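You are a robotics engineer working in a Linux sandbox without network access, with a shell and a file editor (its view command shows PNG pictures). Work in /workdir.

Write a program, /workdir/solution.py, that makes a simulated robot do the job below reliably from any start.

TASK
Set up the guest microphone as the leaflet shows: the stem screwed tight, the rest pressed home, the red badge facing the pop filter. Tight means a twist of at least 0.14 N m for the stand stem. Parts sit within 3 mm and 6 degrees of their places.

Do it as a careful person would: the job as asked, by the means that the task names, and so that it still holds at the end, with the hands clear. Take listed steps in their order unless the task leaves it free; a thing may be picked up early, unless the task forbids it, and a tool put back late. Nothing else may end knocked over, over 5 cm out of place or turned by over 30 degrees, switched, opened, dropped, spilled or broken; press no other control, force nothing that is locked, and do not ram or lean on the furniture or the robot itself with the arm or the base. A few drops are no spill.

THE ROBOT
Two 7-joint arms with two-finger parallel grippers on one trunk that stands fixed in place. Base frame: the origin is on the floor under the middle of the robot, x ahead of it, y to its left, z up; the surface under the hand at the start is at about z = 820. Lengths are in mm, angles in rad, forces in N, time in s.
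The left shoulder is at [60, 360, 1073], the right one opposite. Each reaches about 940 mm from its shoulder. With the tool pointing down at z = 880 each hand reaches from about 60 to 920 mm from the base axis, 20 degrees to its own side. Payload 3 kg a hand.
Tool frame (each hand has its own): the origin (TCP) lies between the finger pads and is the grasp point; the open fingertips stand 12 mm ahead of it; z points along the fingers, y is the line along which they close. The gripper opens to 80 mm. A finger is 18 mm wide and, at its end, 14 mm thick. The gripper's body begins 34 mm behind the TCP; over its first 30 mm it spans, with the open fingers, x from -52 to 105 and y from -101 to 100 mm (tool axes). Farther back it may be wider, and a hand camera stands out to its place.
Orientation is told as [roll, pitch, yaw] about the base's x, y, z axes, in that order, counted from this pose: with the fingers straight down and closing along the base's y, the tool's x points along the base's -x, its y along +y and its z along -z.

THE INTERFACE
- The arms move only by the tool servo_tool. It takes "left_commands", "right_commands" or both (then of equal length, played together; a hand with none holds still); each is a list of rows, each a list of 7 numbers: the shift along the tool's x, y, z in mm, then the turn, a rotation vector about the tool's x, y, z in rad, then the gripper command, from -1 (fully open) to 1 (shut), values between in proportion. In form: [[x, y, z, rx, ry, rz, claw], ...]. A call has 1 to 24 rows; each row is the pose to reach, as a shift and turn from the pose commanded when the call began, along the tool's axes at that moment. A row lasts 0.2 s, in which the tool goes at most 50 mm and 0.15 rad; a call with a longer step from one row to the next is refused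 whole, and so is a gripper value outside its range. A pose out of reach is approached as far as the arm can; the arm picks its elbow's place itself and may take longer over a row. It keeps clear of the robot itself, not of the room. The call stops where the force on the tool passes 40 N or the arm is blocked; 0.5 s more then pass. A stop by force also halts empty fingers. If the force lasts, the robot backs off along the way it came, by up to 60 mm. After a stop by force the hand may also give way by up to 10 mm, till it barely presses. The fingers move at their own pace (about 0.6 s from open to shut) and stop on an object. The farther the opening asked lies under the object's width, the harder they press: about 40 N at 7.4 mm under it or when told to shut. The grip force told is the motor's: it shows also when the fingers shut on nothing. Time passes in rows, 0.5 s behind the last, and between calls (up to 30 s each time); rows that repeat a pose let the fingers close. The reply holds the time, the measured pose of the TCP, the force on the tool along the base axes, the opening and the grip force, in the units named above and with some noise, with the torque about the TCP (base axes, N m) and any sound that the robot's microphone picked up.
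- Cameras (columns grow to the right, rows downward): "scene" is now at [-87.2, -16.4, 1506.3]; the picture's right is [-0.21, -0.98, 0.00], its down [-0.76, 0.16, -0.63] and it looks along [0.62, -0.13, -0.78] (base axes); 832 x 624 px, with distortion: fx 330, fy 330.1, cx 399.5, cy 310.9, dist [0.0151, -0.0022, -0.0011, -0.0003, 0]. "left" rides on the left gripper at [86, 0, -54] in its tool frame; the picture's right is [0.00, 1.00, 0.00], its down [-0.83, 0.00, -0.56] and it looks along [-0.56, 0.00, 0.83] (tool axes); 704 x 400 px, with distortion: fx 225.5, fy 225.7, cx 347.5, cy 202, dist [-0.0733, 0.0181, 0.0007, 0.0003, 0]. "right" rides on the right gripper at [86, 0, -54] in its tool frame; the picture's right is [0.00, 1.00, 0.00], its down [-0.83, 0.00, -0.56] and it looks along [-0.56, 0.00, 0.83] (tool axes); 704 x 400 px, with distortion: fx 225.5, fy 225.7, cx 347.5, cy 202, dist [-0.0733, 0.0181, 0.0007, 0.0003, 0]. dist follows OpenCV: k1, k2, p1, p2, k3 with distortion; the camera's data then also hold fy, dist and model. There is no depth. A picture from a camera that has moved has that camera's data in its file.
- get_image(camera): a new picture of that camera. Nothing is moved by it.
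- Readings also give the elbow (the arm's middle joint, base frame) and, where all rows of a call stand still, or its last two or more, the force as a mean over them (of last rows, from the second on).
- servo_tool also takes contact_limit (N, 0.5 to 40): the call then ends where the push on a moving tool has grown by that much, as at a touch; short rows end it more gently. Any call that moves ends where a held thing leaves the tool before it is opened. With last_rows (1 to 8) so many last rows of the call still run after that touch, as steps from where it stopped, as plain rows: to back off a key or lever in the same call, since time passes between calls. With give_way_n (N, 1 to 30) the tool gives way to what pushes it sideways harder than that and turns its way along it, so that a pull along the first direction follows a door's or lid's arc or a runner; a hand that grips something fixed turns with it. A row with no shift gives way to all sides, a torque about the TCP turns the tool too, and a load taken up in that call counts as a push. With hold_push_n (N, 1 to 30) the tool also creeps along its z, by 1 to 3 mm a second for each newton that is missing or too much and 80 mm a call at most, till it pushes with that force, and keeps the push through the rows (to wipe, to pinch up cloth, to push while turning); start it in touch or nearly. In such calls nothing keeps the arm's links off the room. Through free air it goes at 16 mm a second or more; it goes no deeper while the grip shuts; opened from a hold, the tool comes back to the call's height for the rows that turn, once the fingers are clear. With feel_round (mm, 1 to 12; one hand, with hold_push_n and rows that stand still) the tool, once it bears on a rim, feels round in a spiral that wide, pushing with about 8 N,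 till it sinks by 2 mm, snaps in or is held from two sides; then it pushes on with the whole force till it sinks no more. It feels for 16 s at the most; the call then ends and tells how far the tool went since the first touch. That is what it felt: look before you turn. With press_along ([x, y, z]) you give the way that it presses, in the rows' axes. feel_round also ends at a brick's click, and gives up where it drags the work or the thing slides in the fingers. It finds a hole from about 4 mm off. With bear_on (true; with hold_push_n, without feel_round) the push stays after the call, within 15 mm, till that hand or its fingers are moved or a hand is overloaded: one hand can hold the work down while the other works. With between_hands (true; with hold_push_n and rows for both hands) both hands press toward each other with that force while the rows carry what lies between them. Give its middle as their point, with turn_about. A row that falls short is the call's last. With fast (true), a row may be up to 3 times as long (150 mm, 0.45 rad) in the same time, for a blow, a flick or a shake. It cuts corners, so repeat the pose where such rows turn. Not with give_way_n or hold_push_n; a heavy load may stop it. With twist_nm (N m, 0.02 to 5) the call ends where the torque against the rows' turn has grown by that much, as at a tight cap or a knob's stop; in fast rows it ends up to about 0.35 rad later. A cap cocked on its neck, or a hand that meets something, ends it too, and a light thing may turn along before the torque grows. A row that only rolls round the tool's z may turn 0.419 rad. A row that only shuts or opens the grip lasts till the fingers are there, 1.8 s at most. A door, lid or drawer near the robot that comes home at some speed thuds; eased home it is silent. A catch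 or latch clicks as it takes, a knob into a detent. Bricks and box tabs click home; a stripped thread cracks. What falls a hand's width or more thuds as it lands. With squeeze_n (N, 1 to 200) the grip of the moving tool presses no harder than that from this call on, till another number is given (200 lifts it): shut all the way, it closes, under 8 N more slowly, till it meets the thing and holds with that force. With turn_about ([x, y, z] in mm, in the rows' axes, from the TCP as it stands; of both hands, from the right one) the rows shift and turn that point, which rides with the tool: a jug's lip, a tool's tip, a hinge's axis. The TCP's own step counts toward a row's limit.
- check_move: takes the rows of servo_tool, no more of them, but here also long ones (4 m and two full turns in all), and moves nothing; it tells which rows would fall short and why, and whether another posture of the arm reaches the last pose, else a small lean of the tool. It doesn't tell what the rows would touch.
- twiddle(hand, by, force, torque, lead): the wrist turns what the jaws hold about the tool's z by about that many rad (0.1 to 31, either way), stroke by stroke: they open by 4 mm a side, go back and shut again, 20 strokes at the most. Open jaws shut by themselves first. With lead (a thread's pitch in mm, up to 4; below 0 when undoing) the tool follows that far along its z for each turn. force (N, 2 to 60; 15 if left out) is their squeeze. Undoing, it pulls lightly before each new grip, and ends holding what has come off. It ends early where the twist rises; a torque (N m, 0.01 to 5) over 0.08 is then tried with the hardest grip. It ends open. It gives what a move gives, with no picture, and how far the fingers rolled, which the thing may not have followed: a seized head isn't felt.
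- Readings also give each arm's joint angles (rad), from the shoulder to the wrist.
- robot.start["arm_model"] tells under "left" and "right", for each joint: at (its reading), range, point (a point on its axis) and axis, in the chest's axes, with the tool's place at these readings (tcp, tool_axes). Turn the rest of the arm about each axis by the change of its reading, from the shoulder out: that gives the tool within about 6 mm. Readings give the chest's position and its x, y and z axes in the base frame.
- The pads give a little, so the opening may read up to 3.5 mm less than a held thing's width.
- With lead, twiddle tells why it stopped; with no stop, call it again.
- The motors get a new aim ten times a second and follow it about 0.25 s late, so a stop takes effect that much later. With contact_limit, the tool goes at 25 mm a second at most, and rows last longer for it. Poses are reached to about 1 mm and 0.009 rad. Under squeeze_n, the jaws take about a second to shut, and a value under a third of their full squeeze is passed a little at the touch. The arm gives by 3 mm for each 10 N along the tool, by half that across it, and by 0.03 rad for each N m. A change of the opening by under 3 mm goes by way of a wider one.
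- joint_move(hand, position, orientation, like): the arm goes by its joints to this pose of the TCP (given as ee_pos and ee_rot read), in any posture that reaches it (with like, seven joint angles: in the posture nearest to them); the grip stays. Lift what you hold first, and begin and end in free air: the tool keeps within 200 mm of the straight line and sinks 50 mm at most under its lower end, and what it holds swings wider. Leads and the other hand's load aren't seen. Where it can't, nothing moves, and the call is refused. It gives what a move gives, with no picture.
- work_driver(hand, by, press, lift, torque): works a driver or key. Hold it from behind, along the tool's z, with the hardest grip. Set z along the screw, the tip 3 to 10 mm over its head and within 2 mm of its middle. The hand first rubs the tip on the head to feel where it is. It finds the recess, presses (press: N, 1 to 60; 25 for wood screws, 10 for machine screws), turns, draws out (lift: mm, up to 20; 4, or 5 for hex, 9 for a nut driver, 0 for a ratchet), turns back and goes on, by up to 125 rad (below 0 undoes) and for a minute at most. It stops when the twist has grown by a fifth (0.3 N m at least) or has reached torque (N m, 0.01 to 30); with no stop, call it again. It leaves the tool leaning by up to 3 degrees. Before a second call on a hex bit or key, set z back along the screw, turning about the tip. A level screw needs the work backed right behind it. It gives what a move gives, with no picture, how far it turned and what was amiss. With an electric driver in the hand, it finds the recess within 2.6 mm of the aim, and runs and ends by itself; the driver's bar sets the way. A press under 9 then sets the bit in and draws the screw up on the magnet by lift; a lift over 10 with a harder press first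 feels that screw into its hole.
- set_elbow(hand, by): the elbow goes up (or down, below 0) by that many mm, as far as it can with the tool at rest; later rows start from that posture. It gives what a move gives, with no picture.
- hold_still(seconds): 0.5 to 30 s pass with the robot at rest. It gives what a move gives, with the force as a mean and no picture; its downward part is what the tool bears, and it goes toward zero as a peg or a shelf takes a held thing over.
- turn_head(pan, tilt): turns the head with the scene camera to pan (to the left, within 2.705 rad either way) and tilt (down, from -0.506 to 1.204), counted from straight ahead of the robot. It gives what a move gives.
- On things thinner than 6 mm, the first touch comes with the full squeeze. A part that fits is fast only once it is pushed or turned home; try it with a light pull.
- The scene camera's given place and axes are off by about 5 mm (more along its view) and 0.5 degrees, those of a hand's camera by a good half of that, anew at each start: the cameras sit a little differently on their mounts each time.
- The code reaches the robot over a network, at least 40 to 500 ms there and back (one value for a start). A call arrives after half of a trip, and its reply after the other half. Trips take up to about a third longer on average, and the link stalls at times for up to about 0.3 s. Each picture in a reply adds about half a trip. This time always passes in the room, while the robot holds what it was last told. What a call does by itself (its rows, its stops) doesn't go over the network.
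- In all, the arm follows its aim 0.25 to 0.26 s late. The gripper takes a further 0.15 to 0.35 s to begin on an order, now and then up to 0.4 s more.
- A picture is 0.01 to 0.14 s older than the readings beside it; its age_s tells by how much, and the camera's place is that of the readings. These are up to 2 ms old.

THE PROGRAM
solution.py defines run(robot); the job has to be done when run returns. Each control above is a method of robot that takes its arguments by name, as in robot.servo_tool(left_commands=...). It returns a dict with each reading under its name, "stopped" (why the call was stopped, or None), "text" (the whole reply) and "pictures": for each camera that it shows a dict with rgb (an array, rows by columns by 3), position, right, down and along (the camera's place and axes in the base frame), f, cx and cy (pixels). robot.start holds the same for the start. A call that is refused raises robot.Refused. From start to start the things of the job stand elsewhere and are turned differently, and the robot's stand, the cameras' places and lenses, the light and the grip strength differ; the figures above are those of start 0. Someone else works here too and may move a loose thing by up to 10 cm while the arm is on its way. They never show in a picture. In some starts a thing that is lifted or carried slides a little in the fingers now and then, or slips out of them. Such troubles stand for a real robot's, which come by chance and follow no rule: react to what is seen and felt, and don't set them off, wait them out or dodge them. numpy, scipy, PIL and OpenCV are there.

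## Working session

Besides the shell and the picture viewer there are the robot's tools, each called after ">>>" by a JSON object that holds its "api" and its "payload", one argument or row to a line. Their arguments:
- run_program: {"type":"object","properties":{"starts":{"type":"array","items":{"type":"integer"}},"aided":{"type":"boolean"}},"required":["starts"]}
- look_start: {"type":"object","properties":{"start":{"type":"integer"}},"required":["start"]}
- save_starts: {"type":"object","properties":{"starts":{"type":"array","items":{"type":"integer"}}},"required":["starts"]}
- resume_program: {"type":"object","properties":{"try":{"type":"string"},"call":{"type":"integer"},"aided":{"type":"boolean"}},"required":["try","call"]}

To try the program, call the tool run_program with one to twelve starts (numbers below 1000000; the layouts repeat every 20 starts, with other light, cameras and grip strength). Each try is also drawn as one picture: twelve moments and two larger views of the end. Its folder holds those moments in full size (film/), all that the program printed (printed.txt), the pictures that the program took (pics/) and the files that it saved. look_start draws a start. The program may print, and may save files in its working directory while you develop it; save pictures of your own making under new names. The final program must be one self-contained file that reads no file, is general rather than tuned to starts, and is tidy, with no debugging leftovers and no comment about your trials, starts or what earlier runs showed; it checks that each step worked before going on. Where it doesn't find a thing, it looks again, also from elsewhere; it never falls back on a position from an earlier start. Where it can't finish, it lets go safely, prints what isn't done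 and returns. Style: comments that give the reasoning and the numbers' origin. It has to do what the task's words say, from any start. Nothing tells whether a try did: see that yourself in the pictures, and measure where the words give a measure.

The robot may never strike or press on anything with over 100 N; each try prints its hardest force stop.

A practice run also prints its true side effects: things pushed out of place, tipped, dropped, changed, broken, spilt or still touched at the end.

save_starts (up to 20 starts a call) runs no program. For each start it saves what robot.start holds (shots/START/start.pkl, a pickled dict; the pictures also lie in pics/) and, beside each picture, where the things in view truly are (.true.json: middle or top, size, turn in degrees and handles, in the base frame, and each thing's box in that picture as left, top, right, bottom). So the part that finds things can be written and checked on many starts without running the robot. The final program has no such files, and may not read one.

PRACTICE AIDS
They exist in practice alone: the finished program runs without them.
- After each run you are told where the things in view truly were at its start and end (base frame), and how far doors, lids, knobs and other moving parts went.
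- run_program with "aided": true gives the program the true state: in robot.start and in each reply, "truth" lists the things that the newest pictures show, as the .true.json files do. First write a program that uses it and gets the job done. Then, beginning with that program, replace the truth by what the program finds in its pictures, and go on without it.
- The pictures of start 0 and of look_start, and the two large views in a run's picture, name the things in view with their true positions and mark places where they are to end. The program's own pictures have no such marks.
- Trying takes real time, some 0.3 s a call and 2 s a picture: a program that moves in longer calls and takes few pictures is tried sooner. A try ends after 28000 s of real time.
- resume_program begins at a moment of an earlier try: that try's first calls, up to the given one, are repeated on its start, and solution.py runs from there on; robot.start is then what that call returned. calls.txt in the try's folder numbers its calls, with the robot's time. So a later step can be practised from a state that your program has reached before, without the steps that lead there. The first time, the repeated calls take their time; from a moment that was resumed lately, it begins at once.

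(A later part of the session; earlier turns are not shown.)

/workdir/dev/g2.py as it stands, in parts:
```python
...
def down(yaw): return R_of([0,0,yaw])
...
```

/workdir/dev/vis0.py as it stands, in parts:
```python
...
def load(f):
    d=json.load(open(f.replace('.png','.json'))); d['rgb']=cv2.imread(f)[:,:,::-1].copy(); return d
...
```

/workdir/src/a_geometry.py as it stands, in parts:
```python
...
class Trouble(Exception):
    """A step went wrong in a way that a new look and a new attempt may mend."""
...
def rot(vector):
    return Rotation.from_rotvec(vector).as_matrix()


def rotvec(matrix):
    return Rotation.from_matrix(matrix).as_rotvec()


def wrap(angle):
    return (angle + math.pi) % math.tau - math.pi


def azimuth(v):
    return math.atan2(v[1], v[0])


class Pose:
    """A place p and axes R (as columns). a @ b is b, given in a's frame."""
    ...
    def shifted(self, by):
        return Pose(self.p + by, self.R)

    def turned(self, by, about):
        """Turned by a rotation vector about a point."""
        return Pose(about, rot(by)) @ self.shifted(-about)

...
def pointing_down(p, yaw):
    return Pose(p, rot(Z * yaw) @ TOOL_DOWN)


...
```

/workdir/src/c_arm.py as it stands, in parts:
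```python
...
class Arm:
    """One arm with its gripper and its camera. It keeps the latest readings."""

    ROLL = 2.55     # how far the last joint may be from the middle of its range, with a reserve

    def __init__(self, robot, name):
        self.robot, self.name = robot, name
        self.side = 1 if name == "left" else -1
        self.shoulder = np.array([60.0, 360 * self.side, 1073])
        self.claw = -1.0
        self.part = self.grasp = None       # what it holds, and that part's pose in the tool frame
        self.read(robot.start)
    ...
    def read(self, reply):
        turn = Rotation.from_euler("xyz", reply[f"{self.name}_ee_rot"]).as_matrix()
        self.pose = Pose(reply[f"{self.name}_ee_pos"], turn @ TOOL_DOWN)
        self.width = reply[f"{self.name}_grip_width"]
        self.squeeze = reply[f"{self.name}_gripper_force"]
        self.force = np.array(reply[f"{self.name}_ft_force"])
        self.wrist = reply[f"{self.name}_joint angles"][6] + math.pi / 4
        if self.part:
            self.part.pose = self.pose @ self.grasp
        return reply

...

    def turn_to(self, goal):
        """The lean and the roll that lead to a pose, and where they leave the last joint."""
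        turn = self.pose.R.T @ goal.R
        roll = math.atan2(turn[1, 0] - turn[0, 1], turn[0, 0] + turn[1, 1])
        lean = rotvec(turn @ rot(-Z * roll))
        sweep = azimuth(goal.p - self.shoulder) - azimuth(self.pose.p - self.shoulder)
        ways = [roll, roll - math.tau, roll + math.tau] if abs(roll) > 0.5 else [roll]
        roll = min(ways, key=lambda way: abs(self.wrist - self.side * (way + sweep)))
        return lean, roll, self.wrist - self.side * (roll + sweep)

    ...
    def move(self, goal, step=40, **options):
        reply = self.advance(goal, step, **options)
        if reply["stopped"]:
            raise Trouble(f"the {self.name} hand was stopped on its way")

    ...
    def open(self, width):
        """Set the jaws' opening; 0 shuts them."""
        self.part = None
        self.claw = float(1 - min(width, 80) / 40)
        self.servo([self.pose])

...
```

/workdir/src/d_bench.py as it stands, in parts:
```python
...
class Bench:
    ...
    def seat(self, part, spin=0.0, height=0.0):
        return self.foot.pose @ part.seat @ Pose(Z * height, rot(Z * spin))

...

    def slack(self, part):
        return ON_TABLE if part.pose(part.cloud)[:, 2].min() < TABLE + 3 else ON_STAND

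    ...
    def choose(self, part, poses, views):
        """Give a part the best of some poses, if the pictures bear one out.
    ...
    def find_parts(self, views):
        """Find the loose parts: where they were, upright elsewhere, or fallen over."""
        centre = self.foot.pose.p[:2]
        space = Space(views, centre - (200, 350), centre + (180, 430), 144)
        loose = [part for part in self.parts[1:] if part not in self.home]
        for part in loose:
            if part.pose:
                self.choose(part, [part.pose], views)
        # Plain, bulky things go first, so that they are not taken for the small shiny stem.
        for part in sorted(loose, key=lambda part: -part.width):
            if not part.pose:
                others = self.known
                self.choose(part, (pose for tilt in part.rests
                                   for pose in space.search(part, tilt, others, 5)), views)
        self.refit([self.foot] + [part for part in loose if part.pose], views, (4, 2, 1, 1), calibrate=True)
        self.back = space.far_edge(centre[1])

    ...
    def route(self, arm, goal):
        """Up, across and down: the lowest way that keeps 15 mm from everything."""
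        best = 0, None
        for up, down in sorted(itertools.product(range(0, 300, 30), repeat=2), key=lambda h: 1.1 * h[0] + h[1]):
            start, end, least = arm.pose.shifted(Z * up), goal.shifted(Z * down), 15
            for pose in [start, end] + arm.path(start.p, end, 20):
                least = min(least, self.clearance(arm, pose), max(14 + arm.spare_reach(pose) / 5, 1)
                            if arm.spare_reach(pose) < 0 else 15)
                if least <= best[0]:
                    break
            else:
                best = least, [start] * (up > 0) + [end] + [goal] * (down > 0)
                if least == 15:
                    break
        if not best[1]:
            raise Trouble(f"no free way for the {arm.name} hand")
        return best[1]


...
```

```bash
cd /workdir && cat src/e_job.py
```

```text
# ----------------------------------------------------------------------- the job

class Job:
    def __init__(self, robot):
        self.robot, self.bench = robot, Bench()
        self.left, self.right = self.arms = Arm(robot, "left"), Arm(robot, "right")
        self.foot, self.stem, self.mount, self.mic, self.hood, self.filter = self.bench.parts
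        self.origin = None      # the tool's pose when it took hold of the part now in hand

    # Getting about and looking.

    def travel(self, arm, goal):
        if self.foot.pose:
            for other in self.arms:
                if other is not arm and goal.p[1] != 380 * arm.side:
                    self.park(other)
        for pose in self.bench.route(arm, goal) if self.foot.pose else [goal]:
            arm.move(pose)

    def park(self, arm):
        """High up on its own side, clear of the kit, the other arm and the scene camera's view."""
        goal = pointing_down([380, 380 * arm.side, 1140], 0)
        if math.dist(arm.pose.p, goal.p) > 10:
            self.travel(arm, goal)

    def look_from(self, arm, pose):
        """Take a picture from a pose, or from the nearest one with room and within reach."""
        for _ in range(30):
            if arm.spare_reach(pose) < 15:
                inward = (arm.shoulder - pose.p) * (1, 1, 0)
                pose = pose.shifted(10 * inward / np.linalg.norm(inward))
            elif self.bench.clearance(arm, pose) < 20:
                pose = pose.shifted((-3, 0, 10))
        self.travel(arm, pose)
        return arm.look()

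    def look_round(self, arm, part, bearing):
        """A picture of a part on or near the stand from outside and above, 50 degrees down."""
        point = (self.foot if part is self.filter else part).pose.p * (1, 1, 0)
        point += 50 * np.array([math.cos(bearing), math.sin(bearing), 0])
        return self.look_from(arm, pointing_down(point + Z * (part.pose(part.cloud)[:, 2].max() + 35),
                                                 bearing - math.pi))

    def survey(self, attempt):
        """Find the kit afresh, from three places with each hand. Each attempt uses other places."""
        for arm in self.arms:
            self.park(arm)
            arm.open(80)
        if not self.foot.pose:
            if attempt:
                self.robot.turn_head(pan=0.25 * math.sin(2 * attempt), tilt=0.8)
            views = [View(self.robot.get_image(camera="scene")["pictures"]["scene"])]
            views += [arm.look() for arm in self.arms if attempt % 2]
            pose = Space(views, (250, -500), (950, 500), 32).search(self.foot, 0, [], 1)[0]
            self.foot.pose = Pose(pose.p, rot(Z * math.pi))
        views = []
        for arm in self.arms:
            for x, y, z, yaw in ((-50, 200, 1090, -1.0), (-60, 0, 1070, 0.25), (-10, 10, 990, -1.4)):
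                place = self.foot.pose.p * (1, 1, 0) + (x, y * arm.side + 40 * math.sin(2 * attempt), z)
                views.append(self.look_from(arm, pointing_down(place, yaw * arm.side + 0.4 * math.sin(attempt))))
        self.bench.find_foot(views)
        self.bench.find_parts(views)

    def track(self, part, views):
        """Update a part from close pictures; the last must show that it is still there."""
        self.bench.refit([part], views)
        # Outline and colour match add up to over 1 where the part is, and to under 0.6 where it was.
        if support(part, views[-1:], self.bench.known) + presence(part, views[-1]) < 0.75:
            raise Trouble(f"the {part.name} is not where it was")

    def find_badge(self, views):
        """Spin the microphone's frame so that its x axis points at the badge, if that shows."""
        angle = badge_angle(self.mic, views)
        if angle is not None:
            self.mic.pose = self.mic.pose @ Pose(R=rot(Z * angle))
        return angle is not None

    # Taking a part.

    def grasps(self, part):
        """Tool poses for holding a part, in the part's frame."""
        if part is self.filter:
            # Across the handle, camera toward the disc; 8 mm short, so that the tips clear the table.
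            across = Pose((-8, 0, part.grip), np.array([Z, -Y, X]).T)
            return [Pose(R=rot(Z * spin)) @ across for spin in (0, math.pi)]
        return [pointing_down(Z * part.grip, yaw) for yaw in np.radians(range(0, 360, 6))]

    def pick(self, part):
        bench = self.bench
        # The foot stands to the right of the middle. That suits the right arm from above, and the
        # left arm with the tool level (an arm's wrist locks when it points ahead on its own side).
        usual = self.left if part is self.filter else self.right
        arm, grasp = max(itertools.product(self.arms, self.grasps(part)), key=lambda option: (
            bench.merit(option[0], part.pose @ option[1], part) + 10 * (option[0] is usual)))
        if part is self.mic and abs(bench.offset(part).p[2]) > 20:
            for bearing in (math.pi, math.pi - 1.8, math.pi + 1.8):
                view = self.look_round(arm, part, bearing)
                self.track(part, [view])
                if self.find_badge([view]):
                    break
            else:
                part.pose = Pose(part.pose.p)       # it must be on the far side
            grasp = max(self.grasps(part), key=lambda g: bench.merit(arm, part.pose @ g, part))
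        arm.open(opening(part))
        # Stop with the fingertips 25 mm short of the part, and look.
        short = Pose(Z * (grasp.inverse()(part.cloud)[:, 2].min() - 38))
        self.travel(arm, part.pose @ grasp @ short)
        views = [arm.look()]
        self.track(part, views)
        arm.settle(part.pose @ grasp @ short)
        arm.move(part.pose @ grasp, 5, contact_limit=5)
        self.track(part, views + [arm.look()])
        arm.settle(part.pose @ grasp)
        self.origin = arm.pose
        arm.take(part)
        return arm

    # Fitting it.

    def measure_held(self, arm):
        """See where the held part and the foot are, both in one picture, so that errors cancel."""
        part, views, bench = arm.part, [arm.look()], self.bench
        bench.refit([self.foot], views)
        if support(self.foot, views, bench.known) < 0.4:
            raise Trouble("the foot is not where it was")
        # A part slides downward: now, or (the filter) toward the fingertips while it lay flat.
        fits = []
        for down, out in itertools.product((0, 4, 8, 12, 16), (0,) if part.lathed else (0, 4)):
            part.pose = (arm.pose @ arm.grasp.shifted(Z * out)).shifted(-Z * down)
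            refine({part: IN_HAND}, views, bench.known, (3, 2, 1, 1))
            fits.append((support(part, views, bench.known) - 0.004 * (down + out), part.pose))
        fit, part.pose = max(fits, key=lambda entry: entry[0])
        if fit < 0.4:
            raise Trouble(f"the {part.name} has shifted in the fingers")
        arm.grasp = arm.pose.inverse() @ part.pose

    def line_up(self, arm, spin):
        """Bring the held part to 6 mm over its seat's mouth, by sight."""
        for _ in range(3):
            self.measure_held(arm)
            goal = self.bench.seat(arm.part, spin, arm.part.entry + 6)
            miss = goal.inverse() @ arm.part.pose
            arm.settle(goal @ arm.grasp.inverse())
            if math.hypot(*miss.p[:2]) < 1 and abs(miss.p[2]) < 3:
                return

    def carry(self, arm):
        """Lift the held part and bring it over its seat. Returns its spin there."""
        part, bench = arm.part, self.bench
        seated = math.hypot(*bench.offset(part).p[:2]) < 10
        arm.move(arm.pose.shifted(Z * (25 + seated * max(0, part.entry - bench.offset(part).p[2]))))
        spin = max(np.radians(range(0, 360, 5)), key=lambda spin: (
            bench.merit(arm, bench.seat(part, spin) @ arm.grasp.inverse()) - 200 * part.misspin(spin)))
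        goal = bench.seat(part, spin, part.entry + 22) @ arm.grasp.inverse()
        if part is self.stem:
            goal = pointing_down(goal.p, self.stroke(arm)[0])
            spin = azimuth((bench.seat(part).inverse() @ goal @ arm.grasp).R[:, 0])
        if goal.tilt < 2.5 and not seated:
            # A level tool is turned beside the stand, and then comes in sideways.
            aside = goal.R[:, 1] * np.sign((arm.pose.p - goal.p) @ goal.R[:, 1])
            self.travel(arm, goal.shifted(150 * aside + Z * 30))
        self.travel(arm, goal)
        return spin

    def lower(self, arm):
        """Go down till the held part touches. Returns how far over its seat it is."""
        height = self.bench.offset(arm.part).p[2]
        arm.advance(arm.pose.shifted(-Z * (height + 3)), 3, contact_limit=4)
        return self.bench.offset(arm.part).p[2]

    def press_home(self, arm):
        part = arm.part
        self.lower(arm)
        arm.press(10, 12)
        if self.bench.offset(part).p[2] > part.entry / 2:
            arm.press(10, 3, feel_round=4)
        return self.bench.offset(part).p[2] < part.entry / 2

    def stroke(self, arm):
        """The yaw at which the longest free clockwise stroke round the stud starts, and its length."""
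        point = self.bench.seat(self.stem)(Z * self.stem.grip)
        yaws = azimuth(point - arm.shoulder) - arm.side * math.pi / 4 + np.linspace(arm.ROLL, -arm.ROLL, 52)
        room = np.array([min(self.bench.clearance(arm, pointing_down(point, yaw), self.stem, False), 8)
                         for yaw in yaws])
        # Strokes of 2.8 rad at the most; 1 mm of room is worth 1 rad of stroke.
        first, last = max(((a, b) for a in range(52) for b in range(a + 6, min(a + 29, 52))),
                          key=lambda ends: room[ends[0]:ends[1] + 1].min() + yaws[ends[0]] - yaws[ends[1]]
                          - 0.001 * abs(sum(ends) - 51))
        return yaws[first], yaws[first] - yaws[last]

    def start_thread(self, arm, feel):
        """Turn the stem on by part of a turn, and tell by a light pull whether it has taken."""
        self.lower(arm)
        if feel:
            arm.press(8, 3, feel_round=4)
        axis, length = self.stem.pose.p, self.stroke(arm)[1]
        arm.servo([arm.pose.turned(-Z * angle, axis) for angle in np.arange(0.14, length, 0.14)],
                  hold_push_n=6, press_along=[float(c) for c in -arm.pose.R[2]])
        return bool(arm.advance(arm.pose.shifted(Z * 7), 1, contact_limit=9)["stopped"])

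    def screw(self, arm):
        """Screw the stem down, stroke by stroke, to 0.22 N m: half as much again as is asked."""
        stem, turned = self.stem, 0
        arm.open(stem.width + 14)
        for count in itertools.count():
            yaw, length = self.stroke(arm)
            height = max(0, 5 - 1.5 * turned / math.tau)
            arm.move(pointing_down(self.bench.seat(stem, 0, height)(Z * stem.grip), yaw))
            if count % 3 == 0:
                self.bench.refit([self.foot], [arm.look()])
            arm.settle(pointing_down(self.bench.seat(stem, 0, height)(Z * stem.grip), yaw))
            reply = arm.read(self.robot.twiddle(hand=arm.name, by=float(length), force=20, torque=0.22, lead=1.5))
            turned += length
            if "rose to the torque asked" in reply["text"]:
                stem.pose = self.bench.seat(stem)
                return
            if "nothing" in reply["text"] or turned > 60:
                raise Trouble("the stem does not screw on")

    def withdraw(self, arm, part):
        """Open and draw back along the fingers till they are clear of a part."""
        arm.open(opening(part))
        depth = -arm.pose.inverse()(part.pose(part.cloud))[:, 2].min()
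        arm.move(arm.pose @ Pose(-Z * (depth + 35)))

    def inspect(self, arm, part):
        """Whether two pictures show the part well inside the task's 3 mm and 6 degrees."""
        bench, front = self.bench, azimuth(self.foot.pose.R[:, 0])
        views = [self.look_round(arm, part, front + aside) for aside in (0.6, -0.6)]
        bench.refit([self.foot], views)
        bench.choose(part, [part.pose, bench.seat(part, azimuth(bench.offset(part).R[:, 0]))], views)
        if not part.pose:
            raise Trouble(f"the {part.name} is not on its seat")
        if part is self.mic and not self.find_badge(views):
            part.pose = bench.seat(part, math.pi)
        offset = bench.offset(part)
        return (np.linalg.norm(offset.p) < 2.5 and offset.tilt < 0.06
                and part.misspin(azimuth(offset.R[:, 0])) < 0.05)

    def fit(self, part):
        """One attempt at a step of the leaflet. Returns whether the part is home."""
        if not part.pose:
            raise Trouble(f"the {part.name} was not found")
        arm = self.pick(part)
        spin = self.carry(arm)
        for again in range(3):
            self.line_up(arm, spin)
            if self.start_thread(arm, again) if part is self.stem else self.press_home(arm):
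                break
            arm.move(self.bench.seat(part, spin, part.entry + 10) @ arm.grasp.inverse())
        else:
            raise Trouble(f"the {part.name} does not go in")
        if part is self.stem:
            self.screw(arm)
        self.withdraw(arm, part)
        return self.inspect(arm, part)

    def let_go(self):
        """Put back what is still held, open, and rise clear of whatever has dropped."""
        for arm in self.arms:
            part = arm.part
            if part and arm.squeeze > 5 and arm.width > 4:
                try:
                    arm.part = None
                    self.travel(arm, self.origin.shifted(Z * 60))
                    arm.advance(self.origin, 4, contact_limit=4)
                except Trouble:
                    pass
            if arm.pose.p[2] < 1100:
                arm.open(80)
                arm.advance(arm.pose @ Pose(-Z * 60), 20)
            if part:
                part.pose = None

    def work(self):
        stale, failures = True, 0
        for part in self.bench.parts[1:]:
            for _ in range(8):
                try:
                    if stale:
                        self.survey(failures)
                        stale = False
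                    if self.fit(part):
                        self.bench.home.append(part)
                        break
                except Trouble as trouble:
                    print(f"Trying again: {trouble}.")
                    stale, failures = True, failures + 1
                    self.let_go()
            else:
                return


def run(robot):
    job = Job(robot)
    try:
        job.work()
        for arm in job.arms:
            job.park(arm)
    except (Trouble, robot.Refused) as trouble:
        print(f"Stopped: {trouble}.")
    missing = [part.name for part in job.bench.parts[1:] if part not in job.bench.home]
    print("Not fitted: " + ", ".join(missing) + "." if missing else "The microphone is set up.")
```

```bash
cd /workdir && ls runs | tail -5 && ls runs/022*/ | head -20 && sed -n 135,160p runs/022*/calls.txt | cut -c1-200; ls dev; cat dev/vt.py
```

```text
021_start112
021_start113
021_start115
021_start117
022_start108
calls.txt
film
film.png
log.pkl
pics
printed.txt
solution.py
trace.txt
135 333.2 s servo_tool
136 335.2 s servo_tool
137 336.1 s servo_tool
138 337.7 s servo_tool
139 337.8 s get_image
140 340.3 s servo_tool
141 340.4 s get_image
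142 343.1 s servo_tool
143 343.2 s get_image
144 346.5 s servo_tool
145 346.6 s get_image
146 351.3 s servo_tool
147 353.1 s servo_tool
148 353.1 s get_image
149 354.4 s servo_tool
150 357.6 s servo_tool
151 357.7 s get_image
152 358.6 s servo_tool
153 359.3 s servo_tool
154 360.1 s servo_tool
155 363.5 s servo_tool
156 363.6 s get_image
157 364.5 s servo_tool
158 365.2 s servo_tool
159 366.0 s servo_tool
160 367.7 s servo_tool
aid.py
base.py
build.sh
cal.pkl
col.py
e1.py
e10.py
e2.py
e3.py
e4.py
e5.py
e6.py
e7.py
e8.py
e9.py
final.py
g1.py
g2.py
logv.py
pick.py
shape.py
sheet.py
t1.py
t2.py
t3.py
t4.py
t5.py
t6.py
t7.py
t8.py
t9.py
tail.py
vis0.py
vt.py
import sys,glob,pickle,time,os
exec(open('/workdir/src/a_geometry.py').read()+open('/workdir/src/b_vision.py').read())
np.set_printoptions(precision=1,suppress=True,linewidth=220)
NAMES={'foot':'microphone foot','stem':'stand stem','shock mount':'shock mount','microphone':'guest microphone','foam hood':'foam hood','pop filter':'pop filter'}
class FA:
    def __init__(s):
        t=0.5973; s.camera=Pose([85.8,0,-54.5],np.array([[0,1,0],[-math.cos(t),0,-math.sin(t)],[-math.sin(t),0,math.cos(t)]]).T)
def mk(e,arms):
    pic=dict(e['pic']); pic['rgb']=cv2.imdecode(pic['png'],1)
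    if e['cam']=='scene': return View(pic)
    a=arms[e['cam']]; a.pose=Pose(e['p'],e['R']); a.width=e['width']; return View(pic,a)
def draw(v,parts,others=(),sc=2,crop=None):
    im=cv2.resize(v.lens['rgb'],None,fx=sc,fy=sc,interpolation=cv2.INTER_CUBIC)[:,:,::-1].copy()
    im=np.clip(im*(95/im.mean()),0,255).astype(np.uint8)
    for c in cv2.findContours(cv2.resize(v.open,None,fx=sc,fy=sc,interpolation=0),cv2.RETR_LIST,cv2.CHAIN_APPROX_NONE)[0]: cv2.drawContours(im,[c],0,(255,0,0),1)
    for p in parts:
        if p.pose is None: continue
        P,N,_=v.outline(p,others)
        if not len(P): continue
        o,w=v.edges(P,N,3)
        for q,oo,ww in zip(v.project(P),o,w): cv2.circle(im,tuple(np.rint((q+.5)*sc-.5).astype(int)),1,(0,255,0) if ww>0.1 and abs(oo)<1.2 else (0,0,255),-1)
    if v.arm: im=im[::-1,::-1]
    return im if crop is None else im[int(crop[1]*sc):int(crop[3]*sc),int(crop[0]*sc):int(crop[2]*sc)]
def sheet(ims,cols):
    h,w=max(i.shape[0] for i in ims),max(i.shape[1] for i in ims); W=np.zeros((h*((len(ims)+cols-1)//cols),w*cols,3),np.uint8)
    for i,im in enumerate(ims): W[(i//cols)*h:(i//cols)*h+im.shape[0],(i%cols)*w:(i%cols)*w+im.shape[1]]=im
    cv2.imwrite('/workdir/view/a.png',W)
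def logs(pat='02[01]_*'):
    for d in sorted(glob.glob('/workdir/runs/'+pat)):
        yield d.split('/')[-1],pickle.load(open(d+'/log.pkl','rb'))
def tc(e,p): return np.array(e['truth'][NAMES[p.name]]['centre'])
```

```bash
cd /workdir && python3 -c "
import pickle,glob
s=pickle.load(open(sorted(glob.glob('shots/*/start.pkl'))[0],'rb'))
print(s.keys())
import json
print(json.dumps(s['arm_model'])[:3500])
print(s['text'][:3000])
"; ls shots
```

```text
dict_keys(['stopped', 'text', 'time', 'left_ee_pos', 'left_ee_rot', 'left_ft_force', 'left_ft_torque', 'left_grip_width', 'left_gripper_force', 'left_joint angles', 'left_elbow', 'right_ee_pos', 'right_ee_rot', 'right_ft_force', 'right_ft_torque', 'right_grip_width', 'right_gripper_force', 'right_joint angles', 'right_elbow', 'chest position', 'chest axes', 'head pan, tilt', 'pictures', 'arm_model'])
{"left": {"at": [0.53896, 0.09879, 0.12322, 1.77291, -0.01257, 1.27077, 0.66532], "range": [[-2.86234, 2.86234], [-1.72788, 1.72788], [-2.86234, 2.86234], [0.10472, 3.03687], [-2.86234, 2.86234], [-0.57596, 3.12414], [-3.64774, 2.07694]], "point": [[60.0, 360.0, 0.0], [60.0, 360.0, 0.0], [86.7, 344.0, 314.5], [151.5, 293.5, 306.4], [459.9, 52.8, 271.7], [459.9, 52.8, 271.7], [529.1, -1.5, 164.7]], "axis": [[0.0, 0.0, -1.0], [0.5133, 0.8582, 0.0], [-0.0846, 0.0506, -0.9951], [0.6143, 0.7889, -0.0121], [-0.7515, 0.5898, 0.2956], [0.6173, 0.7867, -0.0001], [0.0001, 0.0, 1.0]], "slides": [false, false, false, false, false, false, false], "tcp": [529.1, -1.5, 64.7], "tool_axes": [[-1.0, 0.0, 0.0001], [0.0, 1.0, 0.0], [-0.0001, 0.0, -1.0]]}, "right": {"at": [0.03299, -0.62657, -0.0089, 2.59443, -0.00576, 1.17373, 0.02793], "range": [[-2.86234, 2.86234], [-1.72788, 1.72788], [-2.86234, 2.86234], [0.10472, 3.03687], [-2.86234, 2.86234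], [-0.57596, 3.12414], [-3.64774, 2.07694]], "point": [[60.0, -360.0, 0.0], [60.0, -360.0, 0.0], [-125.2, -366.1, 256.0], [-58.4, -364.6, 304.4], [327.5, -354.3, 231.9], [327.5, -354.3, 231.9], [415.5, -351.9, 124.9]], "axis": [[0.0, 0.0, 1.0], [-0.0329, 0.9995, 0.0], [-0.586, -0.0193, 0.8101], [-0.0257, 0.9997, 0.0052], [0.9218, 0.0257, -0.3868], [-0.0279, 0.9996, 0.0], [-0.0002, 0.0, -1.0]], "slides": [false, false, false, false, false, false, false], "tcp": [415.5, -351.9, 24.9], "tool_axes": [[-1.0, -0.0001, 0.0002], [-0.0001, 1.0, 0.0], [-0.0002, 0.0, -1.0]]}}
time: 0.0
left_ee_pos: [529.0, -1.6, 1137.8]
left_ee_rot: [0.0, 0.0, 0.0]
left_ft_force: [0.9, -0.8, 0.2]
left_ft_torque: [0.0, -0.01, 0.03]
left_grip_width: 80.1
left_gripper_force: 0.1
left_joint angles: [0.539, 0.099, 0.124, 1.773, -0.012, 1.271, 0.665]
left_elbow: [150.1, 294.1, 1377.4]
right_ee_pos: [415.5, -351.9, 1098.0]
right_ee_rot: [0.0, 0.0, 0.0]
right_ft_force: [0.0, 0.0, 0.0]
right_ft_torque: [0.01, 0.01, -0.01]
right_grip_width: 79.8
right_gripper_force: 0.0
right_joint angles: [0.033, -0.627, -0.009, 2.595, -0.005, 1.175, 0.028]
right_elbow: [-60.2, -365.4, 1375.5]
chest position: [-0.0, -0.2, 1073.1]
chest axes: [[1.0, 0.0, 0.0], [0.0, 1.0, 0.0], [0.0, 0.0, 1.0]]
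head pan, tilt: [-0.211, 0.887]
0
1
10
100
101
102
103
104
105
106
107
108
109
11
110
111
112
113
114
115
116
117
118
119
12
13
14
15
16
17
18
19
2
3
4
5
6
7
8
9
```

```bash
cd /workdir && grep -n twiddle runs/022*/trace.txt | cut -c1-420 | sed -n '1,3p;11,13p'; grep -h -i "twiddle" runs/0[01]*/printed.txt runs/02[01]*/printed.txt 2>/dev/null | cut -c1-400 | head -8; grep -n "twiddle" dev/g2.py | cut -c1-250
```

```text
31:  83.2   #49 twiddle right {'by': 2.0000000000000004, 'force': 20, 'torque': 0.22, 'lead': 1.5} [419.1, -65.8, 888.4] w 37.9 g 0.0 F [-0.1, 0.0, -0.2] | fingers rolled: 2.007 strokes: 3
32: 103.1   #54 twiddle right {'by': 2.0000000000000004, 'force': 20, 'torque': 0.22, 'lead': 1.5} [419.0, -66.0, 888.5] w 38.1 g 0.0 F [0.2, 0.0, 0.3] | fingers rolled: 2.007 strokes: 3
33: 120.6   #56 twiddle right {'by': 2.0000000000000004, 'force': 20, 'torque': 0.22, 'lead': 1.5} [418.8, -66.1, 888.0] w 38.6 g 0.1 F [-0.7, 0.0, -0.1] | fingers rolled: 2.007 strokes: 3
44: 281.5   #99 twiddle right {'by': 2.0000000000000004, 'force': 20, 'torque': 0.22, 'lead': 1.5} [419.2, -66.1, 884.0] w 38.2 g 0.1 F [-0.1, -0.2, -0.2] | fingers rolled: 2.007 strokes: 3
45: 300.8   #104 twiddle right {'by': 2.0000000000000004, 'force': 20, 'torque': 0.22, 'lead': 1.5} [418.8, -66.0, 884.3] w 38.2 g 0.0 F [0.5, 0.2, -0.5] | fingers rolled: 1.117 strokes: 3 stopped: the twist at the wrist rose to the torque asked for
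twiddle t=64.6 [469.8 -65.  891.7] rpy [-0.11 -0.29  0.11] w 38.7 g 0.0 F [-0.5  0.   0.6] T [ 0.    0.02 -0.01] | fingers rolled: 6.283 strokes: 3
twiddle t=96.1 [470.1 -65.1 890.1] rpy [-0.57 -0.17  0.11] w 38.5 g 0.1 F [-0.4  0.6 -0.7] T [ 0.   -0.01  0.02] | fingers rolled: 6.283 strokes: 3
twiddle t=129.6 [469.2 -65.3 888.1] rpy [-0.74 -0.4   0.57] w 38.5 g 0.0 F [-0.8 -0.4 -0.5] T [-0.02  0.03 -0.01] | fingers rolled: 6.283 strokes: 3
twiddle t=171.6 [469.3 -65.2 887.2] rpy [ 0.    0.   61.31] w 38.7 g 0.1 F [-0.1 -0.9 -0.3] T [-0.01 -0.05  0.01] | fingers rolled: 6.039 strokes: 4 stopped: the twist at the wrist rose to the torque asked for
twiddle 1.0 right t=60.4 [519.5 -65.2 892.7] rpy [  0.   -0.2 -64.7] w 38.8 g 0.1 F [-0.4 -0.8  0.1] Tz 0.01 | fingers rolled: 0.995 strokes: 1
twiddle 1.5 right t=82.7 [519.5 -65.3 892.6] rpy [  0.1  -0.1 -34.4] w 38.5 g 0.0 F [-0.3  0.6  0. ] Tz -0.04 | fingers rolled: 1.501 strokes: 2
twiddle 2.0 right t=106.0 [520.  -65.9 892.5] rpy [  0.   -0.3 -62.9] w 38.7 g 0.0 F [-0.3  0.6  0.7] Tz -0.01 | fingers rolled: 2.007 strokes: 2
twiddle 3.0 right t=130.6 [519.6 -65.2 892.3] rpy [  0.1  -0.3 -60.6] w 38.3 g 0.1 F [0.  0.8 0.8] Tz 0.02 | fingers rolled: 3.002 strokes: 3
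125:            A.read(A.robot.twiddle(hand=A.name,by=by,force=20,torque=0.22,lead=1.5)); A.brief('twiddle %s'%by)
```

```bash
cd /workdir && python3 -c "
import json,glob,math
for s in range(20):
    T={}
    for f in glob.glob('shots/%d/pics/*.true.json'%s)+glob.glob('shots/%d/*.true.json'%s):
        d=json.load(open(f)); d=d if isinstance(d,list) else d.get('things',d)
        for t in d: T[t['name']]=t
    f=T['microphone foot']['centre']
    print(s,f[:2],' '.join('%s(%d,%d|%d,y%d)'%(n[:6],T[n]['centre'][0]-f[0],T[n]['centre'][1]-f[1],math.dist(T[n]['centre'][:2],f[:2]),T[n]['yaw']) for n in ['stand stem','shock mount','guest microphone','foam hood','pop filter']))
"; cat runs/0*/printed.txt | grep -i -B1 -A1 "twiddle 1.0" | cut -c1-200; sed -n 115,130p dev/g2.py | cut -c1-220
```

```text
0 [470.0, -165.0] stand (-112,-58|126,y-69) shock (56,129|140,y-77) guest (-67,-124|140,y-73) foam h(-56,-223|229,y108) pop fi(-8,245|245,y-90)
1 [470.0, -65.0] stand (-111,121|164,y56) shock (65,-153|166,y-82) guest (-78,-198|212,y-100) foam h(27,-240|241,y-86) pop fi(6,249|249,y-89)
2 [720.0, -65.0] stand (-114,110|158,y83) shock (40,128|134,y106) guest (-81,-183|200,y-27) foam h(54,-161|169,y-142) pop fi(-20,243|243,y-92)
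3 [470.0, -65.0] stand (-15,116|116,y-125) shock (85,132|157,y-85) guest (-60,-135|147,y90) foam h(70,-175|188,y121) pop fi(-11,240|240,y-86)
4 [620.0, -65.0] stand (-68,143|158,y-49) shock (16,136|136,y98) guest (49,-149|156,y99) foam h(-74,-128|147,y-27) pop fi(-22,248|248,y-89)
5 [520.0, -65.0] stand (-111,-8|111,y70) shock (-2,131|131,y-102) guest (-96,124|156,y-172) foam h(49,-120|129,y-86) pop fi(3,236|236,y-86)
6 [470.0, -165.0] stand (-106,-19|107,y52) shock (56,126|137,y-75) guest (-77,-212|225,y178) foam h(0,-175|175,y120) pop fi(-4,233|233,y-95)
7 [520.0, -65.0] stand (-13,139|139,y-126) shock (73,142|159,y0) guest (-52,-129|139,y22) foam h(66,-144|158,y26) pop fi(-15,248|248,y-91)
8 [420.0, -65.0] stand (-74,-105|128,y120) shock (76,133|153,y-64) guest (-97,-211|232,y1) foam h(68,-139|154,y97) pop fi(-23,255|256,y-96)
9 [570.0, -65.0] stand (-44,109|117,y20) shock (29,130|133,y-91) guest (-66,-138|152,y150) foam h(40,-164|168,y-92) pop fi(14,251|251,y-90)
10 [470.0, -65.0] stand (-28,113|116,y-177) shock (51,124|134,y-100) guest (-76,-174|189,y91) foam h(36,-132|136,y141) pop fi(5,234|234,y-80)
11 [520.0, -65.0] stand (-106,113|154,y156) shock (81,126|149,y-90) guest (-29,141|143,y-47) foam h(-17,-184|184,y41) pop fi(-25,257|258,y-89)
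12 [520.0, -115.0] stand (-108,34|113,y173) shock (18,121|122,y-82) guest (-62,134|147,y-66) foam h(-88,-194|213,y171) pop fi(3,235|235,y-92)
13 [620.0, -65.0] stand (-3,-115|115,y144) shock (32,142|145,y94) guest (55,-229|235,y-105) foam h(76,-146|164,y-99) pop fi(-4,243|243,y-90)
14 [570.0, -65.0] stand (-53,326|330,y80) shock (-28,133|135,y135) guest (-64,-133|147,y-76) foam h(29,-200|202,y-115) pop fi(-26,248|249,y-88)
15 [420.0, -65.0] stand (-104,135|170,y-66) shock (-15,125|125,y-80) guest (-39,-132|137,y99) foam h(63,-214|223,y-123) pop fi(6,234|234,y-94)
16 [470.0, -65.0] stand (-104,-62|121,y56) shock (10,140|140,y-85) guest (4,-132|132,y-165) foam h(60,-221|229,y25) pop fi(11,233|233,y-88)
17 [620.0, -65.0] stand (67,-108|127,y126) shock (16,121|122,y-82) guest (-90,-121|150,y-75) foam h(45,-181|186,y22) pop fi(2,239|239,y-93)
18 [570.0, -115.0] stand (-105,135|171,y-86) shock (61,124|138,y-180) guest (54,-237|243,y119) foam h(-38,-126|131,y104) pop fi(-17,223|223,y-83)
19 [570.0, -115.0] stand (72,-152|168,y-116) shock (-68,120|137,y-97) guest (-119,14|119,y45) foam h(2,-192|192,y-15) pop fi(0,239|239,y-95)
   touch stem [520.0, -65.0, 888.0] yaw 165.0 tilt 0 z [852.0, 923.0] rel [ 0.6  0.1 -4.7] w 24.2
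twiddle 1.0 right t=60.4 [519.5 -65.2 892.7] rpy [  0.   -0.2 -64.7] w 38.8 g 0.1 F [-0.4 -0.8  0.1] Tz 0.01 | fingers rolled: 0.995 strokes: 1
twiddle 1.5 right t=82.7 [519.5 -65.3 892.6] rpy [  0.1  -0.1 -34.4] w 38.5 g 0.0 F [-0.3  0.6  0. ] Tz -0.04 | fingers rolled: 1.501 strokes: 2
--
   touch stem [571.0, -65.0, 891.0] yaw 69.0 tilt 0 z [856.0, 927.0] rel [ 0.2 -0.2 -5.8] w 24.6
twiddle 1.0 left t=63.7 [570.9 -64.2 897.7] rpy [  0.   -0.1 -70.5] w 38.5 g 0.0 F [-0.1 -0.1 -0.2] Tz 0.01 | fingers rolled: 0.995 strokes: 1
twiddle 1.5 left t=73.0 [570.1 -64.7 897.1] rpy [  0.    0.  -99.5] w 38.3 g 0.0 F [ 0.3 -0.5  0.3] Tz 0.07 | fingers rolled: 1.501 strokes: 2
--
   touch stem [570.0, -115.0, 888.0] yaw -86.0 tilt 0 z [852.0, 923.0] rel [-0.3  0.2 -5.6] w 24.4
twiddle 1.0 right t=55.1 [ 571.3 -115.3  893.5] rpy [ -0.3   0.2 -58. ] w 38.6 g 0.0 F [ 0.1  0.7 -0.5] Tz 0.0 | fingers rolled: 0.995 strokes: 1
twiddle 1.5 right t=71.4 [ 570.2 -115.1  893.4] rpy [ -0.4  -0.4 -27. ] w 38.6 g 0.0 F [ 0.   0.3 -0.7] Tz 0.02 | fingers rolled: 1.501 strokes: 2
    y2=best_yaw(A,F,seat+gz,op,n) if n!='mic' else wrap(yaw+math.radians(-90-T[N[n]]['yaw']))
    A.move([*F,hi],down(y2)); 
    if hi>rim+gz+20: held(A,n,'high')
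    A.move([*F,rim+gz+8],down(y2),fine=2); held(A,n,'over')
    off=XY('foot')-XY(n)
    if np.abs(off).max()>0.5: A.move([*(A.p[:2]+off),A.p[2]],fine=2); held(A,n,'over2')
    A.move([*A.p[:2],seat+gz-3],step=2 if n in('stem','mount') else 4,contact_limit=4); A.brief('touch'); held(A,n,'touch')
    if n=='stem':
        A.holding=False
        for by in (31,31,31):
            A.read(A.robot.twiddle(hand=A.name,by=by,force=20,torque=0.22,lead=1.5)); A.brief('twiddle %s'%by)
            if 'rose' in A.last['text']: break
            if by<31: A.move([*F,A.p[2]],down(y2))
    else:
        A.servo([[0,0,0,0,0,0,1]]*(12 if n=='mic' else 6),hold_push_n=10); A.brief('push'); held(A,n,'pushed')
    A.holding=False; A.grip(op); held(A,n,'released')
```

```bash
cd /workdir && python3 - <<'EOF'
import re
def sub(f,a,b,n=1):
    s=open(f).read(); assert s.count(a)>=1,(f,a); open(f,'w').write(s.replace(a,b) if n==0 else s.replace(a,b,n))
c='src/c_arm.py'
sub(c,"ROLL = 2.55 ","ROLL = 2.45 ")
sub(c,'''        self.force = np.array(reply[f"{self.name}_ft_force"])
''','''        self.elbow = np.array(reply[f"{self.name}_elbow"])
''')
sub(c,'''    def turn_to(self, goal):''','''    def easy_yaw(self, point):
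        """The yaw at which the last joint is in the middle of its range, with the tool down."""
        return azimuth(point - self.shoulder) - self.side * math.pi / 4

    def turn_to(self, goal):''')
sub(c,'''        for _ in range(3):
            miss = math.dist(self.pose.p, goal.p)
            if miss < 0.4 and np.linalg.norm(rotvec(self.pose.R.T @ goal.R)) < 0.005:
                return
            self.move(goal, 10)
        if math.dist(self.pose.p, goal.p) > 3:
            raise Trouble(f"the {self.name} hand does not reach its goal")
''','''        for _ in range(3):
            miss, turn = goal.p - self.pose.p, rotvec(goal.R @ self.pose.R.T)
            if np.linalg.norm(miss) < 0.6 and np.linalg.norm(turn) < 0.006:
                return
            # Tiny steps tend to overshoot, so they are made a little short.
            self.move(goal if np.linalg.norm(miss) > 2 else goal.shifted(-0.4 * miss), 10)
        if math.dist(self.pose.p, goal.p) > 3:
            raise Trouble(f"the {self.name} hand does not reach its goal")

    def raise_elbow(self):
        """An elbow that has swung aside stays there, and would bring the forearm down on the kit."""
        span = self.pose(-210 * Z) - self.shoulder
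        if abs(np.cross(span, self.elbow - self.shoulder)[2]) > 110 * math.hypot(*span[:2]):
            self.read(self.robot.set_elbow(hand=self.name, by=300))
''')
d='src/d_bench.py'
sub(d,'''        for up, down in sorted(itertools.product(range(0, 300, 30), repeat=2), key=lambda h: 1.1 * h[0] + h[1]):
''','''        for up, down in sorted(itertools.product(range(0, 300, 20), repeat=2), key=lambda rise: (
                max(arm.pose.p[2] + rise[0], goal.p[2] + rise[1]) + 0.2 * sum(rise))):
''')
sub(d,'''        for part in loose:
            if part.pose:
                self.choose(part, [part.pose], views)
''','''        for part in loose:
            # The part whose turn it is may have dropped into its seat.
            seated = [self.seat(part, 0, share * part.entry) for share in (0, 0.5, 1) if part is loose[0]]
            self.choose(part, [part.pose] * bool(part.pose) + seated, views)
''')
sub(d,'''    def slack(self, part):''','''    def in_seat(self, part):
        """Whether a part has entered its seat, though it need not be home."""
        offset = self.offset(part)
        return math.hypot(*offset.p[:2]) < 4 and offset.p[2] < part.entry - 2 and offset.tilt < 0.1

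    def slack(self, part):''')
EOF
grep -n "force" src/e_job.py | head; grep -rn "check_move" dev/*.py | head -3 | cut -c1-250; grep -h -i -A3 "check" runs/*/printed.txt | head -12 | cut -c1-400
```

```text
214:            reply = arm.read(self.robot.twiddle(hand=arm.name, by=float(length), force=20, torque=0.22, lead=1.5))
dev/e3.py:14:    r=robot.check_move(right_commands=[[float(x) for x in Rr.rows(np.array([380,-65,915.]),R_of([0,-0.97,0]),1000,10)[0]]]); print(r)
dev/e3.py:15:    r=robot.check_move(right_commands=[[-700.,0,0,0,0,0,-1]]); print(r)
dev/e9.py:14:        return robot.check_move(left_commands=rows)['text']
```

```bash
cd /workdir && cat > dev/kin.py <<'EOF'
exec(open('/workdir/src/a_geometry.py').read())
import pickle
np.set_printoptions(precision=2,suppress=True,linewidth=200)
M=pickle.load(open('/workdir/shots/0/start.pkl','rb'))['arm_model']
def fk(side,q):
    m=M[side]; T=Pose(); ax=[];pt=[]
    for a,p,q0,qq in zip(m['axis'],m['point'],m['at'],q):
        a=np.array(a)/np.linalg.norm(a); p=np.array(p)+Z*1073
        ax.append(T.R@a); pt.append(T(p)); T=T@Pose().turned(a*(qq-q0),p)
    return T@Pose(np.array(m['tcp'])+Z*1073,rot(rotvec(np.array(m['tool_axes']).T))),np.array(ax),np.array(pt)
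def ik(side,q,goal):
    q=np.array(q,float)
    for _ in range(30):
        T,ax,pt=fk(side,q); J=np.r_[np.cross(ax,T.p-pt).T/300,ax.T]; e=np.r_[(goal.p-T.p)/300,rotvec(goal.R@T.R.T)]
        J[:,2]=0; q[2]*=0.5
        q+=np.linalg.solve(J.T@J+1e-4*np.eye(7),J.T@e).clip(-.3,.3)
        if np.abs(e).max()<1e-3 and abs(q[2])<1e-2: break
    return q,np.abs(e).max()
def line(a,b,n=12):
    r=rotvec(a.R.T@b.R); return [Pose(a.p+(b.p-a.p)*t,a.R@rot(r*t)) for t in np.arange(1,n+1)/n]
if __name__=='__main__':
  for side,s,heads in(('left',1,(0,-1.57,0.5)),('right',-1,(0,-0.5,1.57))):
    lo,hi=np.array(M[side]['range']).T
    for h in heads:
      for fx,fy in((420,-65),(470,-165),(570,-115),(720,-65)):
        out=[]
        for z,al in((890,0.35),(930,0),(1100,0)):
            H=np.array([math.cos(h),math.sin(h),0]); p=np.array([fx-30,fy,z]); sh=np.array([60,360*s,0]); lat=np.cross(Z,H); lat*=np.sign(lat@(sh-p))
            a=pointing_down(p+150*lat+Z*60,h+math.pi); q,_=ik(side,M[side]['at'],pointing_down(a.p,azimuth(a.p-sh)))
            q[6]=wrap(q[6]+s*wrap(h+math.pi-azimuth(a.p-sh))+math.pi/4)-math.pi/4; q,_=ik(side,q,a)
            b=a@Pose(R=rot(Y*(math.pi/2-al))); c=Pose(p,b.R); Q=[q]; E=0
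            for g in line(a,b)+line(b,c): q,e=ik(side,q,g); Q.append(q); E=max(E,e)
            Q=np.array(Q); mg=np.minimum(Q-lo,hi-Q).min(0)
            out.append('j%d %.2f q5 %.1f q6 %.1f w %.1f>%.1f%s'%(mg.argmin()+1,mg.min(),Q[-1,4],Q[:,5].min(),Q[0,6]+.785,Q[-1,6]+.785,' X' if E>.01 else ''))
        print(side,h,fx,fy,' | '.join(out))
EOF
python3 dev/kin.py
```

```text
left 0 420 -65 j4 0.23 q5 -1.8 q6 0.4 w -1.7>0.3 | j4 0.19 q5 -1.9 q6 0.4 w -1.7>0.4 | j4 0.21 q5 -1.8 q6 0.8 w -1.7>0.1
left 0 470 -165 j4 0.56 q5 -1.7 q6 0.5 w -1.6>0.2 | j4 0.53 q5 -1.9 q6 0.5 w -1.6>0.3 | j4 0.54 q5 -1.8 q6 0.8 w -1.6>-0.0
left 0 570 -115 j4 0.66 q5 -1.9 q6 0.3 w -1.8>0.2 | j4 0.59 q5 -2.1 q6 0.4 w -1.8>0.3 | j4 0.63 q5 -2.0 q6 0.6 w -1.8>0.0
left 0 720 -65 j5 0.52 q5 -2.1 q6 0.2 w -1.9>0.1 | j5 0.34 q5 -2.3 q6 0.3 w -1.9>0.3 | j5 0.48 q5 -2.2 q6 0.3 w -1.9>0.1
left -1.57 420 -65 j7 -2.30 q5 2.1 q6 0.2 w -2.8>-5.1 | j7 -2.39 q5 2.2 q6 0.2 w -2.8>-5.2 | j7 -2.01 q5 2.1 q6 0.3 w -2.8>-4.9
left -1.57 470 -165 j7 -2.24 q5 2.1 q6 0.2 w -2.8>-5.0 | j7 -2.35 q5 2.3 q6 0.2 w -2.8>-5.1 | j7 -2.06 q5 2.2 q6 0.3 w -2.8>-4.9
left -1.57 570 -115 j7 -2.11 q5 1.9 q6 0.4 w -3.0>-4.9 | j7 -2.25 q5 2.1 q6 0.4 w -3.0>-5.0 | j7 -1.90 q5 2.0 q6 0.6 w -3.0>-4.7
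left -1.57 720 -65 j7 -0.22 q5 1.6 q6 0.6 w 3.1>1.6 | j7 -0.22 q5 1.8 q6 0.6 w 3.1>1.5 | j7 -0.22 q5 1.8 q6 0.8 w 3.1>1.7
left 0.5 420 -65 j4 0.30 q5 -1.2 q6 0.7 w -1.0>0.2 | j4 0.33 q5 -1.4 q6 0.8 w -1.0>0.3 | j4 0.49 q5 -1.4 q6 1.3 w -1.0>-0.0
left 0.5 470 -165 j4 0.65 q5 -1.2 q6 0.7 w -1.0>0.1 | j4 0.68 q5 -1.4 q6 0.8 w -1.0>0.1 | j4 0.82 q5 -1.4 q6 1.3 w -1.0>-0.2
left 0.5 570 -115 j4 0.72 q5 -1.4 q6 0.7 w -1.2>0.0 | j4 0.73 q5 -1.6 q6 0.8 w -1.2>0.1 | j4 0.77 q5 -1.6 q6 1.2 w -1.2>-0.1
left 0.5 720 -65 j2 0.86 q5 -1.5 q6 0.7 w -1.4>-0.1 | j2 0.83 q5 -1.7 q6 0.7 w -1.4>0.0 | j4 0.95 q5 -1.7 q6 1.0 w -1.4>-0.2
right 0 420 -65 j4 -0.04 q5 -2.0 q6 0.1 w -1.9>0.5 | j4 -0.13 q5 -2.0 q6 0.2 w -1.9>0.6 | j4 -0.03 q5 -1.9 q6 0.4 w -1.9>0.1
right 0 470 -165 j5 -0.05 q5 -2.4 q6 -0.1 w -2.2>0.6 | j6 -1.37 q5 0.8 q6 -1.9 w -2.2>-2.1 X | j6 -0.88 q5 0.9 q6 -1.5 w -2.2>-2.5 X
right 0 570 -115 j5 0.07 q5 -2.4 q6 0.0 w -2.2>0.5 | j5 0.04 q5 -2.4 q6 0.0 w -2.2>0.6 | j5 0.13 q5 -2.3 q6 0.0 w -2.2>0.3
right 0 720 -65 j5 0.16 q5 -2.4 q6 0.1 w -2.1>0.3 | j5 0.07 q5 -2.5 q6 0.1 w -2.1>0.5 | j5 0.16 q5 -2.4 q6 0.1 w -2.1>0.3
right -0.5 420 -65 j4 -0.02 q5 -1.4 q6 0.7 w -1.3>0.4 | j4 0.00 q5 -1.4 q6 0.8 w -1.3>0.4 | j4 0.10 q5 -1.4 q6 1.3 w -1.3>0.1
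right -0.5 470 -165 j4 -0.11 q5 -1.7 q6 0.4 w -1.7>0.4 | j4 -0.15 q5 -1.7 q6 0.6 w -1.7>0.5 | j4 -0.11 q5 -1.7 q6 1.0 w -1.7>0.1
right -0.5 570 -115 j4 0.23 q5 -1.7 q6 0.4 w -1.6>0.3 | j4 0.21 q5 -1.8 q6 0.5 w -1.6>0.4 | j4 0.22 q5 -1.8 q6 0.9 w -1.6>0.1
right -0.5 720 -65 j4 0.72 q5 -1.7 q6 0.5 w -1.6>0.1 | j4 0.68 q5 -1.9 q6 0.5 w -1.6>0.2 | j4 0.69 q5 -1.8 q6 0.8 w -1.6>-0.1
right 1.57 420 -65 j7 -2.29 q5 1.8 q6 0.3 w -2.9>-5.2 | j7 -2.39 q5 1.8 q6 0.4 w -2.9>-5.3 | j7 -1.93 q5 1.8 q6 0.7 w -2.9>-4.8
right 1.57 470 -165 j7 -0.20 q5 1.5 q6 0.6 w 3.1>1.2 | j7 -0.20 q5 1.5 q6 0.7 w 3.1>1.1 | j7 -0.20 q5 1.5 q6 1.2 w 3.1>1.5
right 1.57 570 -115 j7 -0.13 q5 1.6 q6 0.5 w 3.0>1.3 | j7 -0.13 q5 1.6 q6 0.6 w 3.0>1.2 | j7 -0.13 q5 1.6 q6 1.0 w 3.0>1.5
right 1.57 720 -65 j7 -0.05 q5 1.5 q6 0.6 w 2.9>1.5 | j7 -0.05 q5 1.7 q6 0.7 w 2.9>1.5 | j7 -0.05 q5 1.7 q6 1.0 w 2.9>1.7
```

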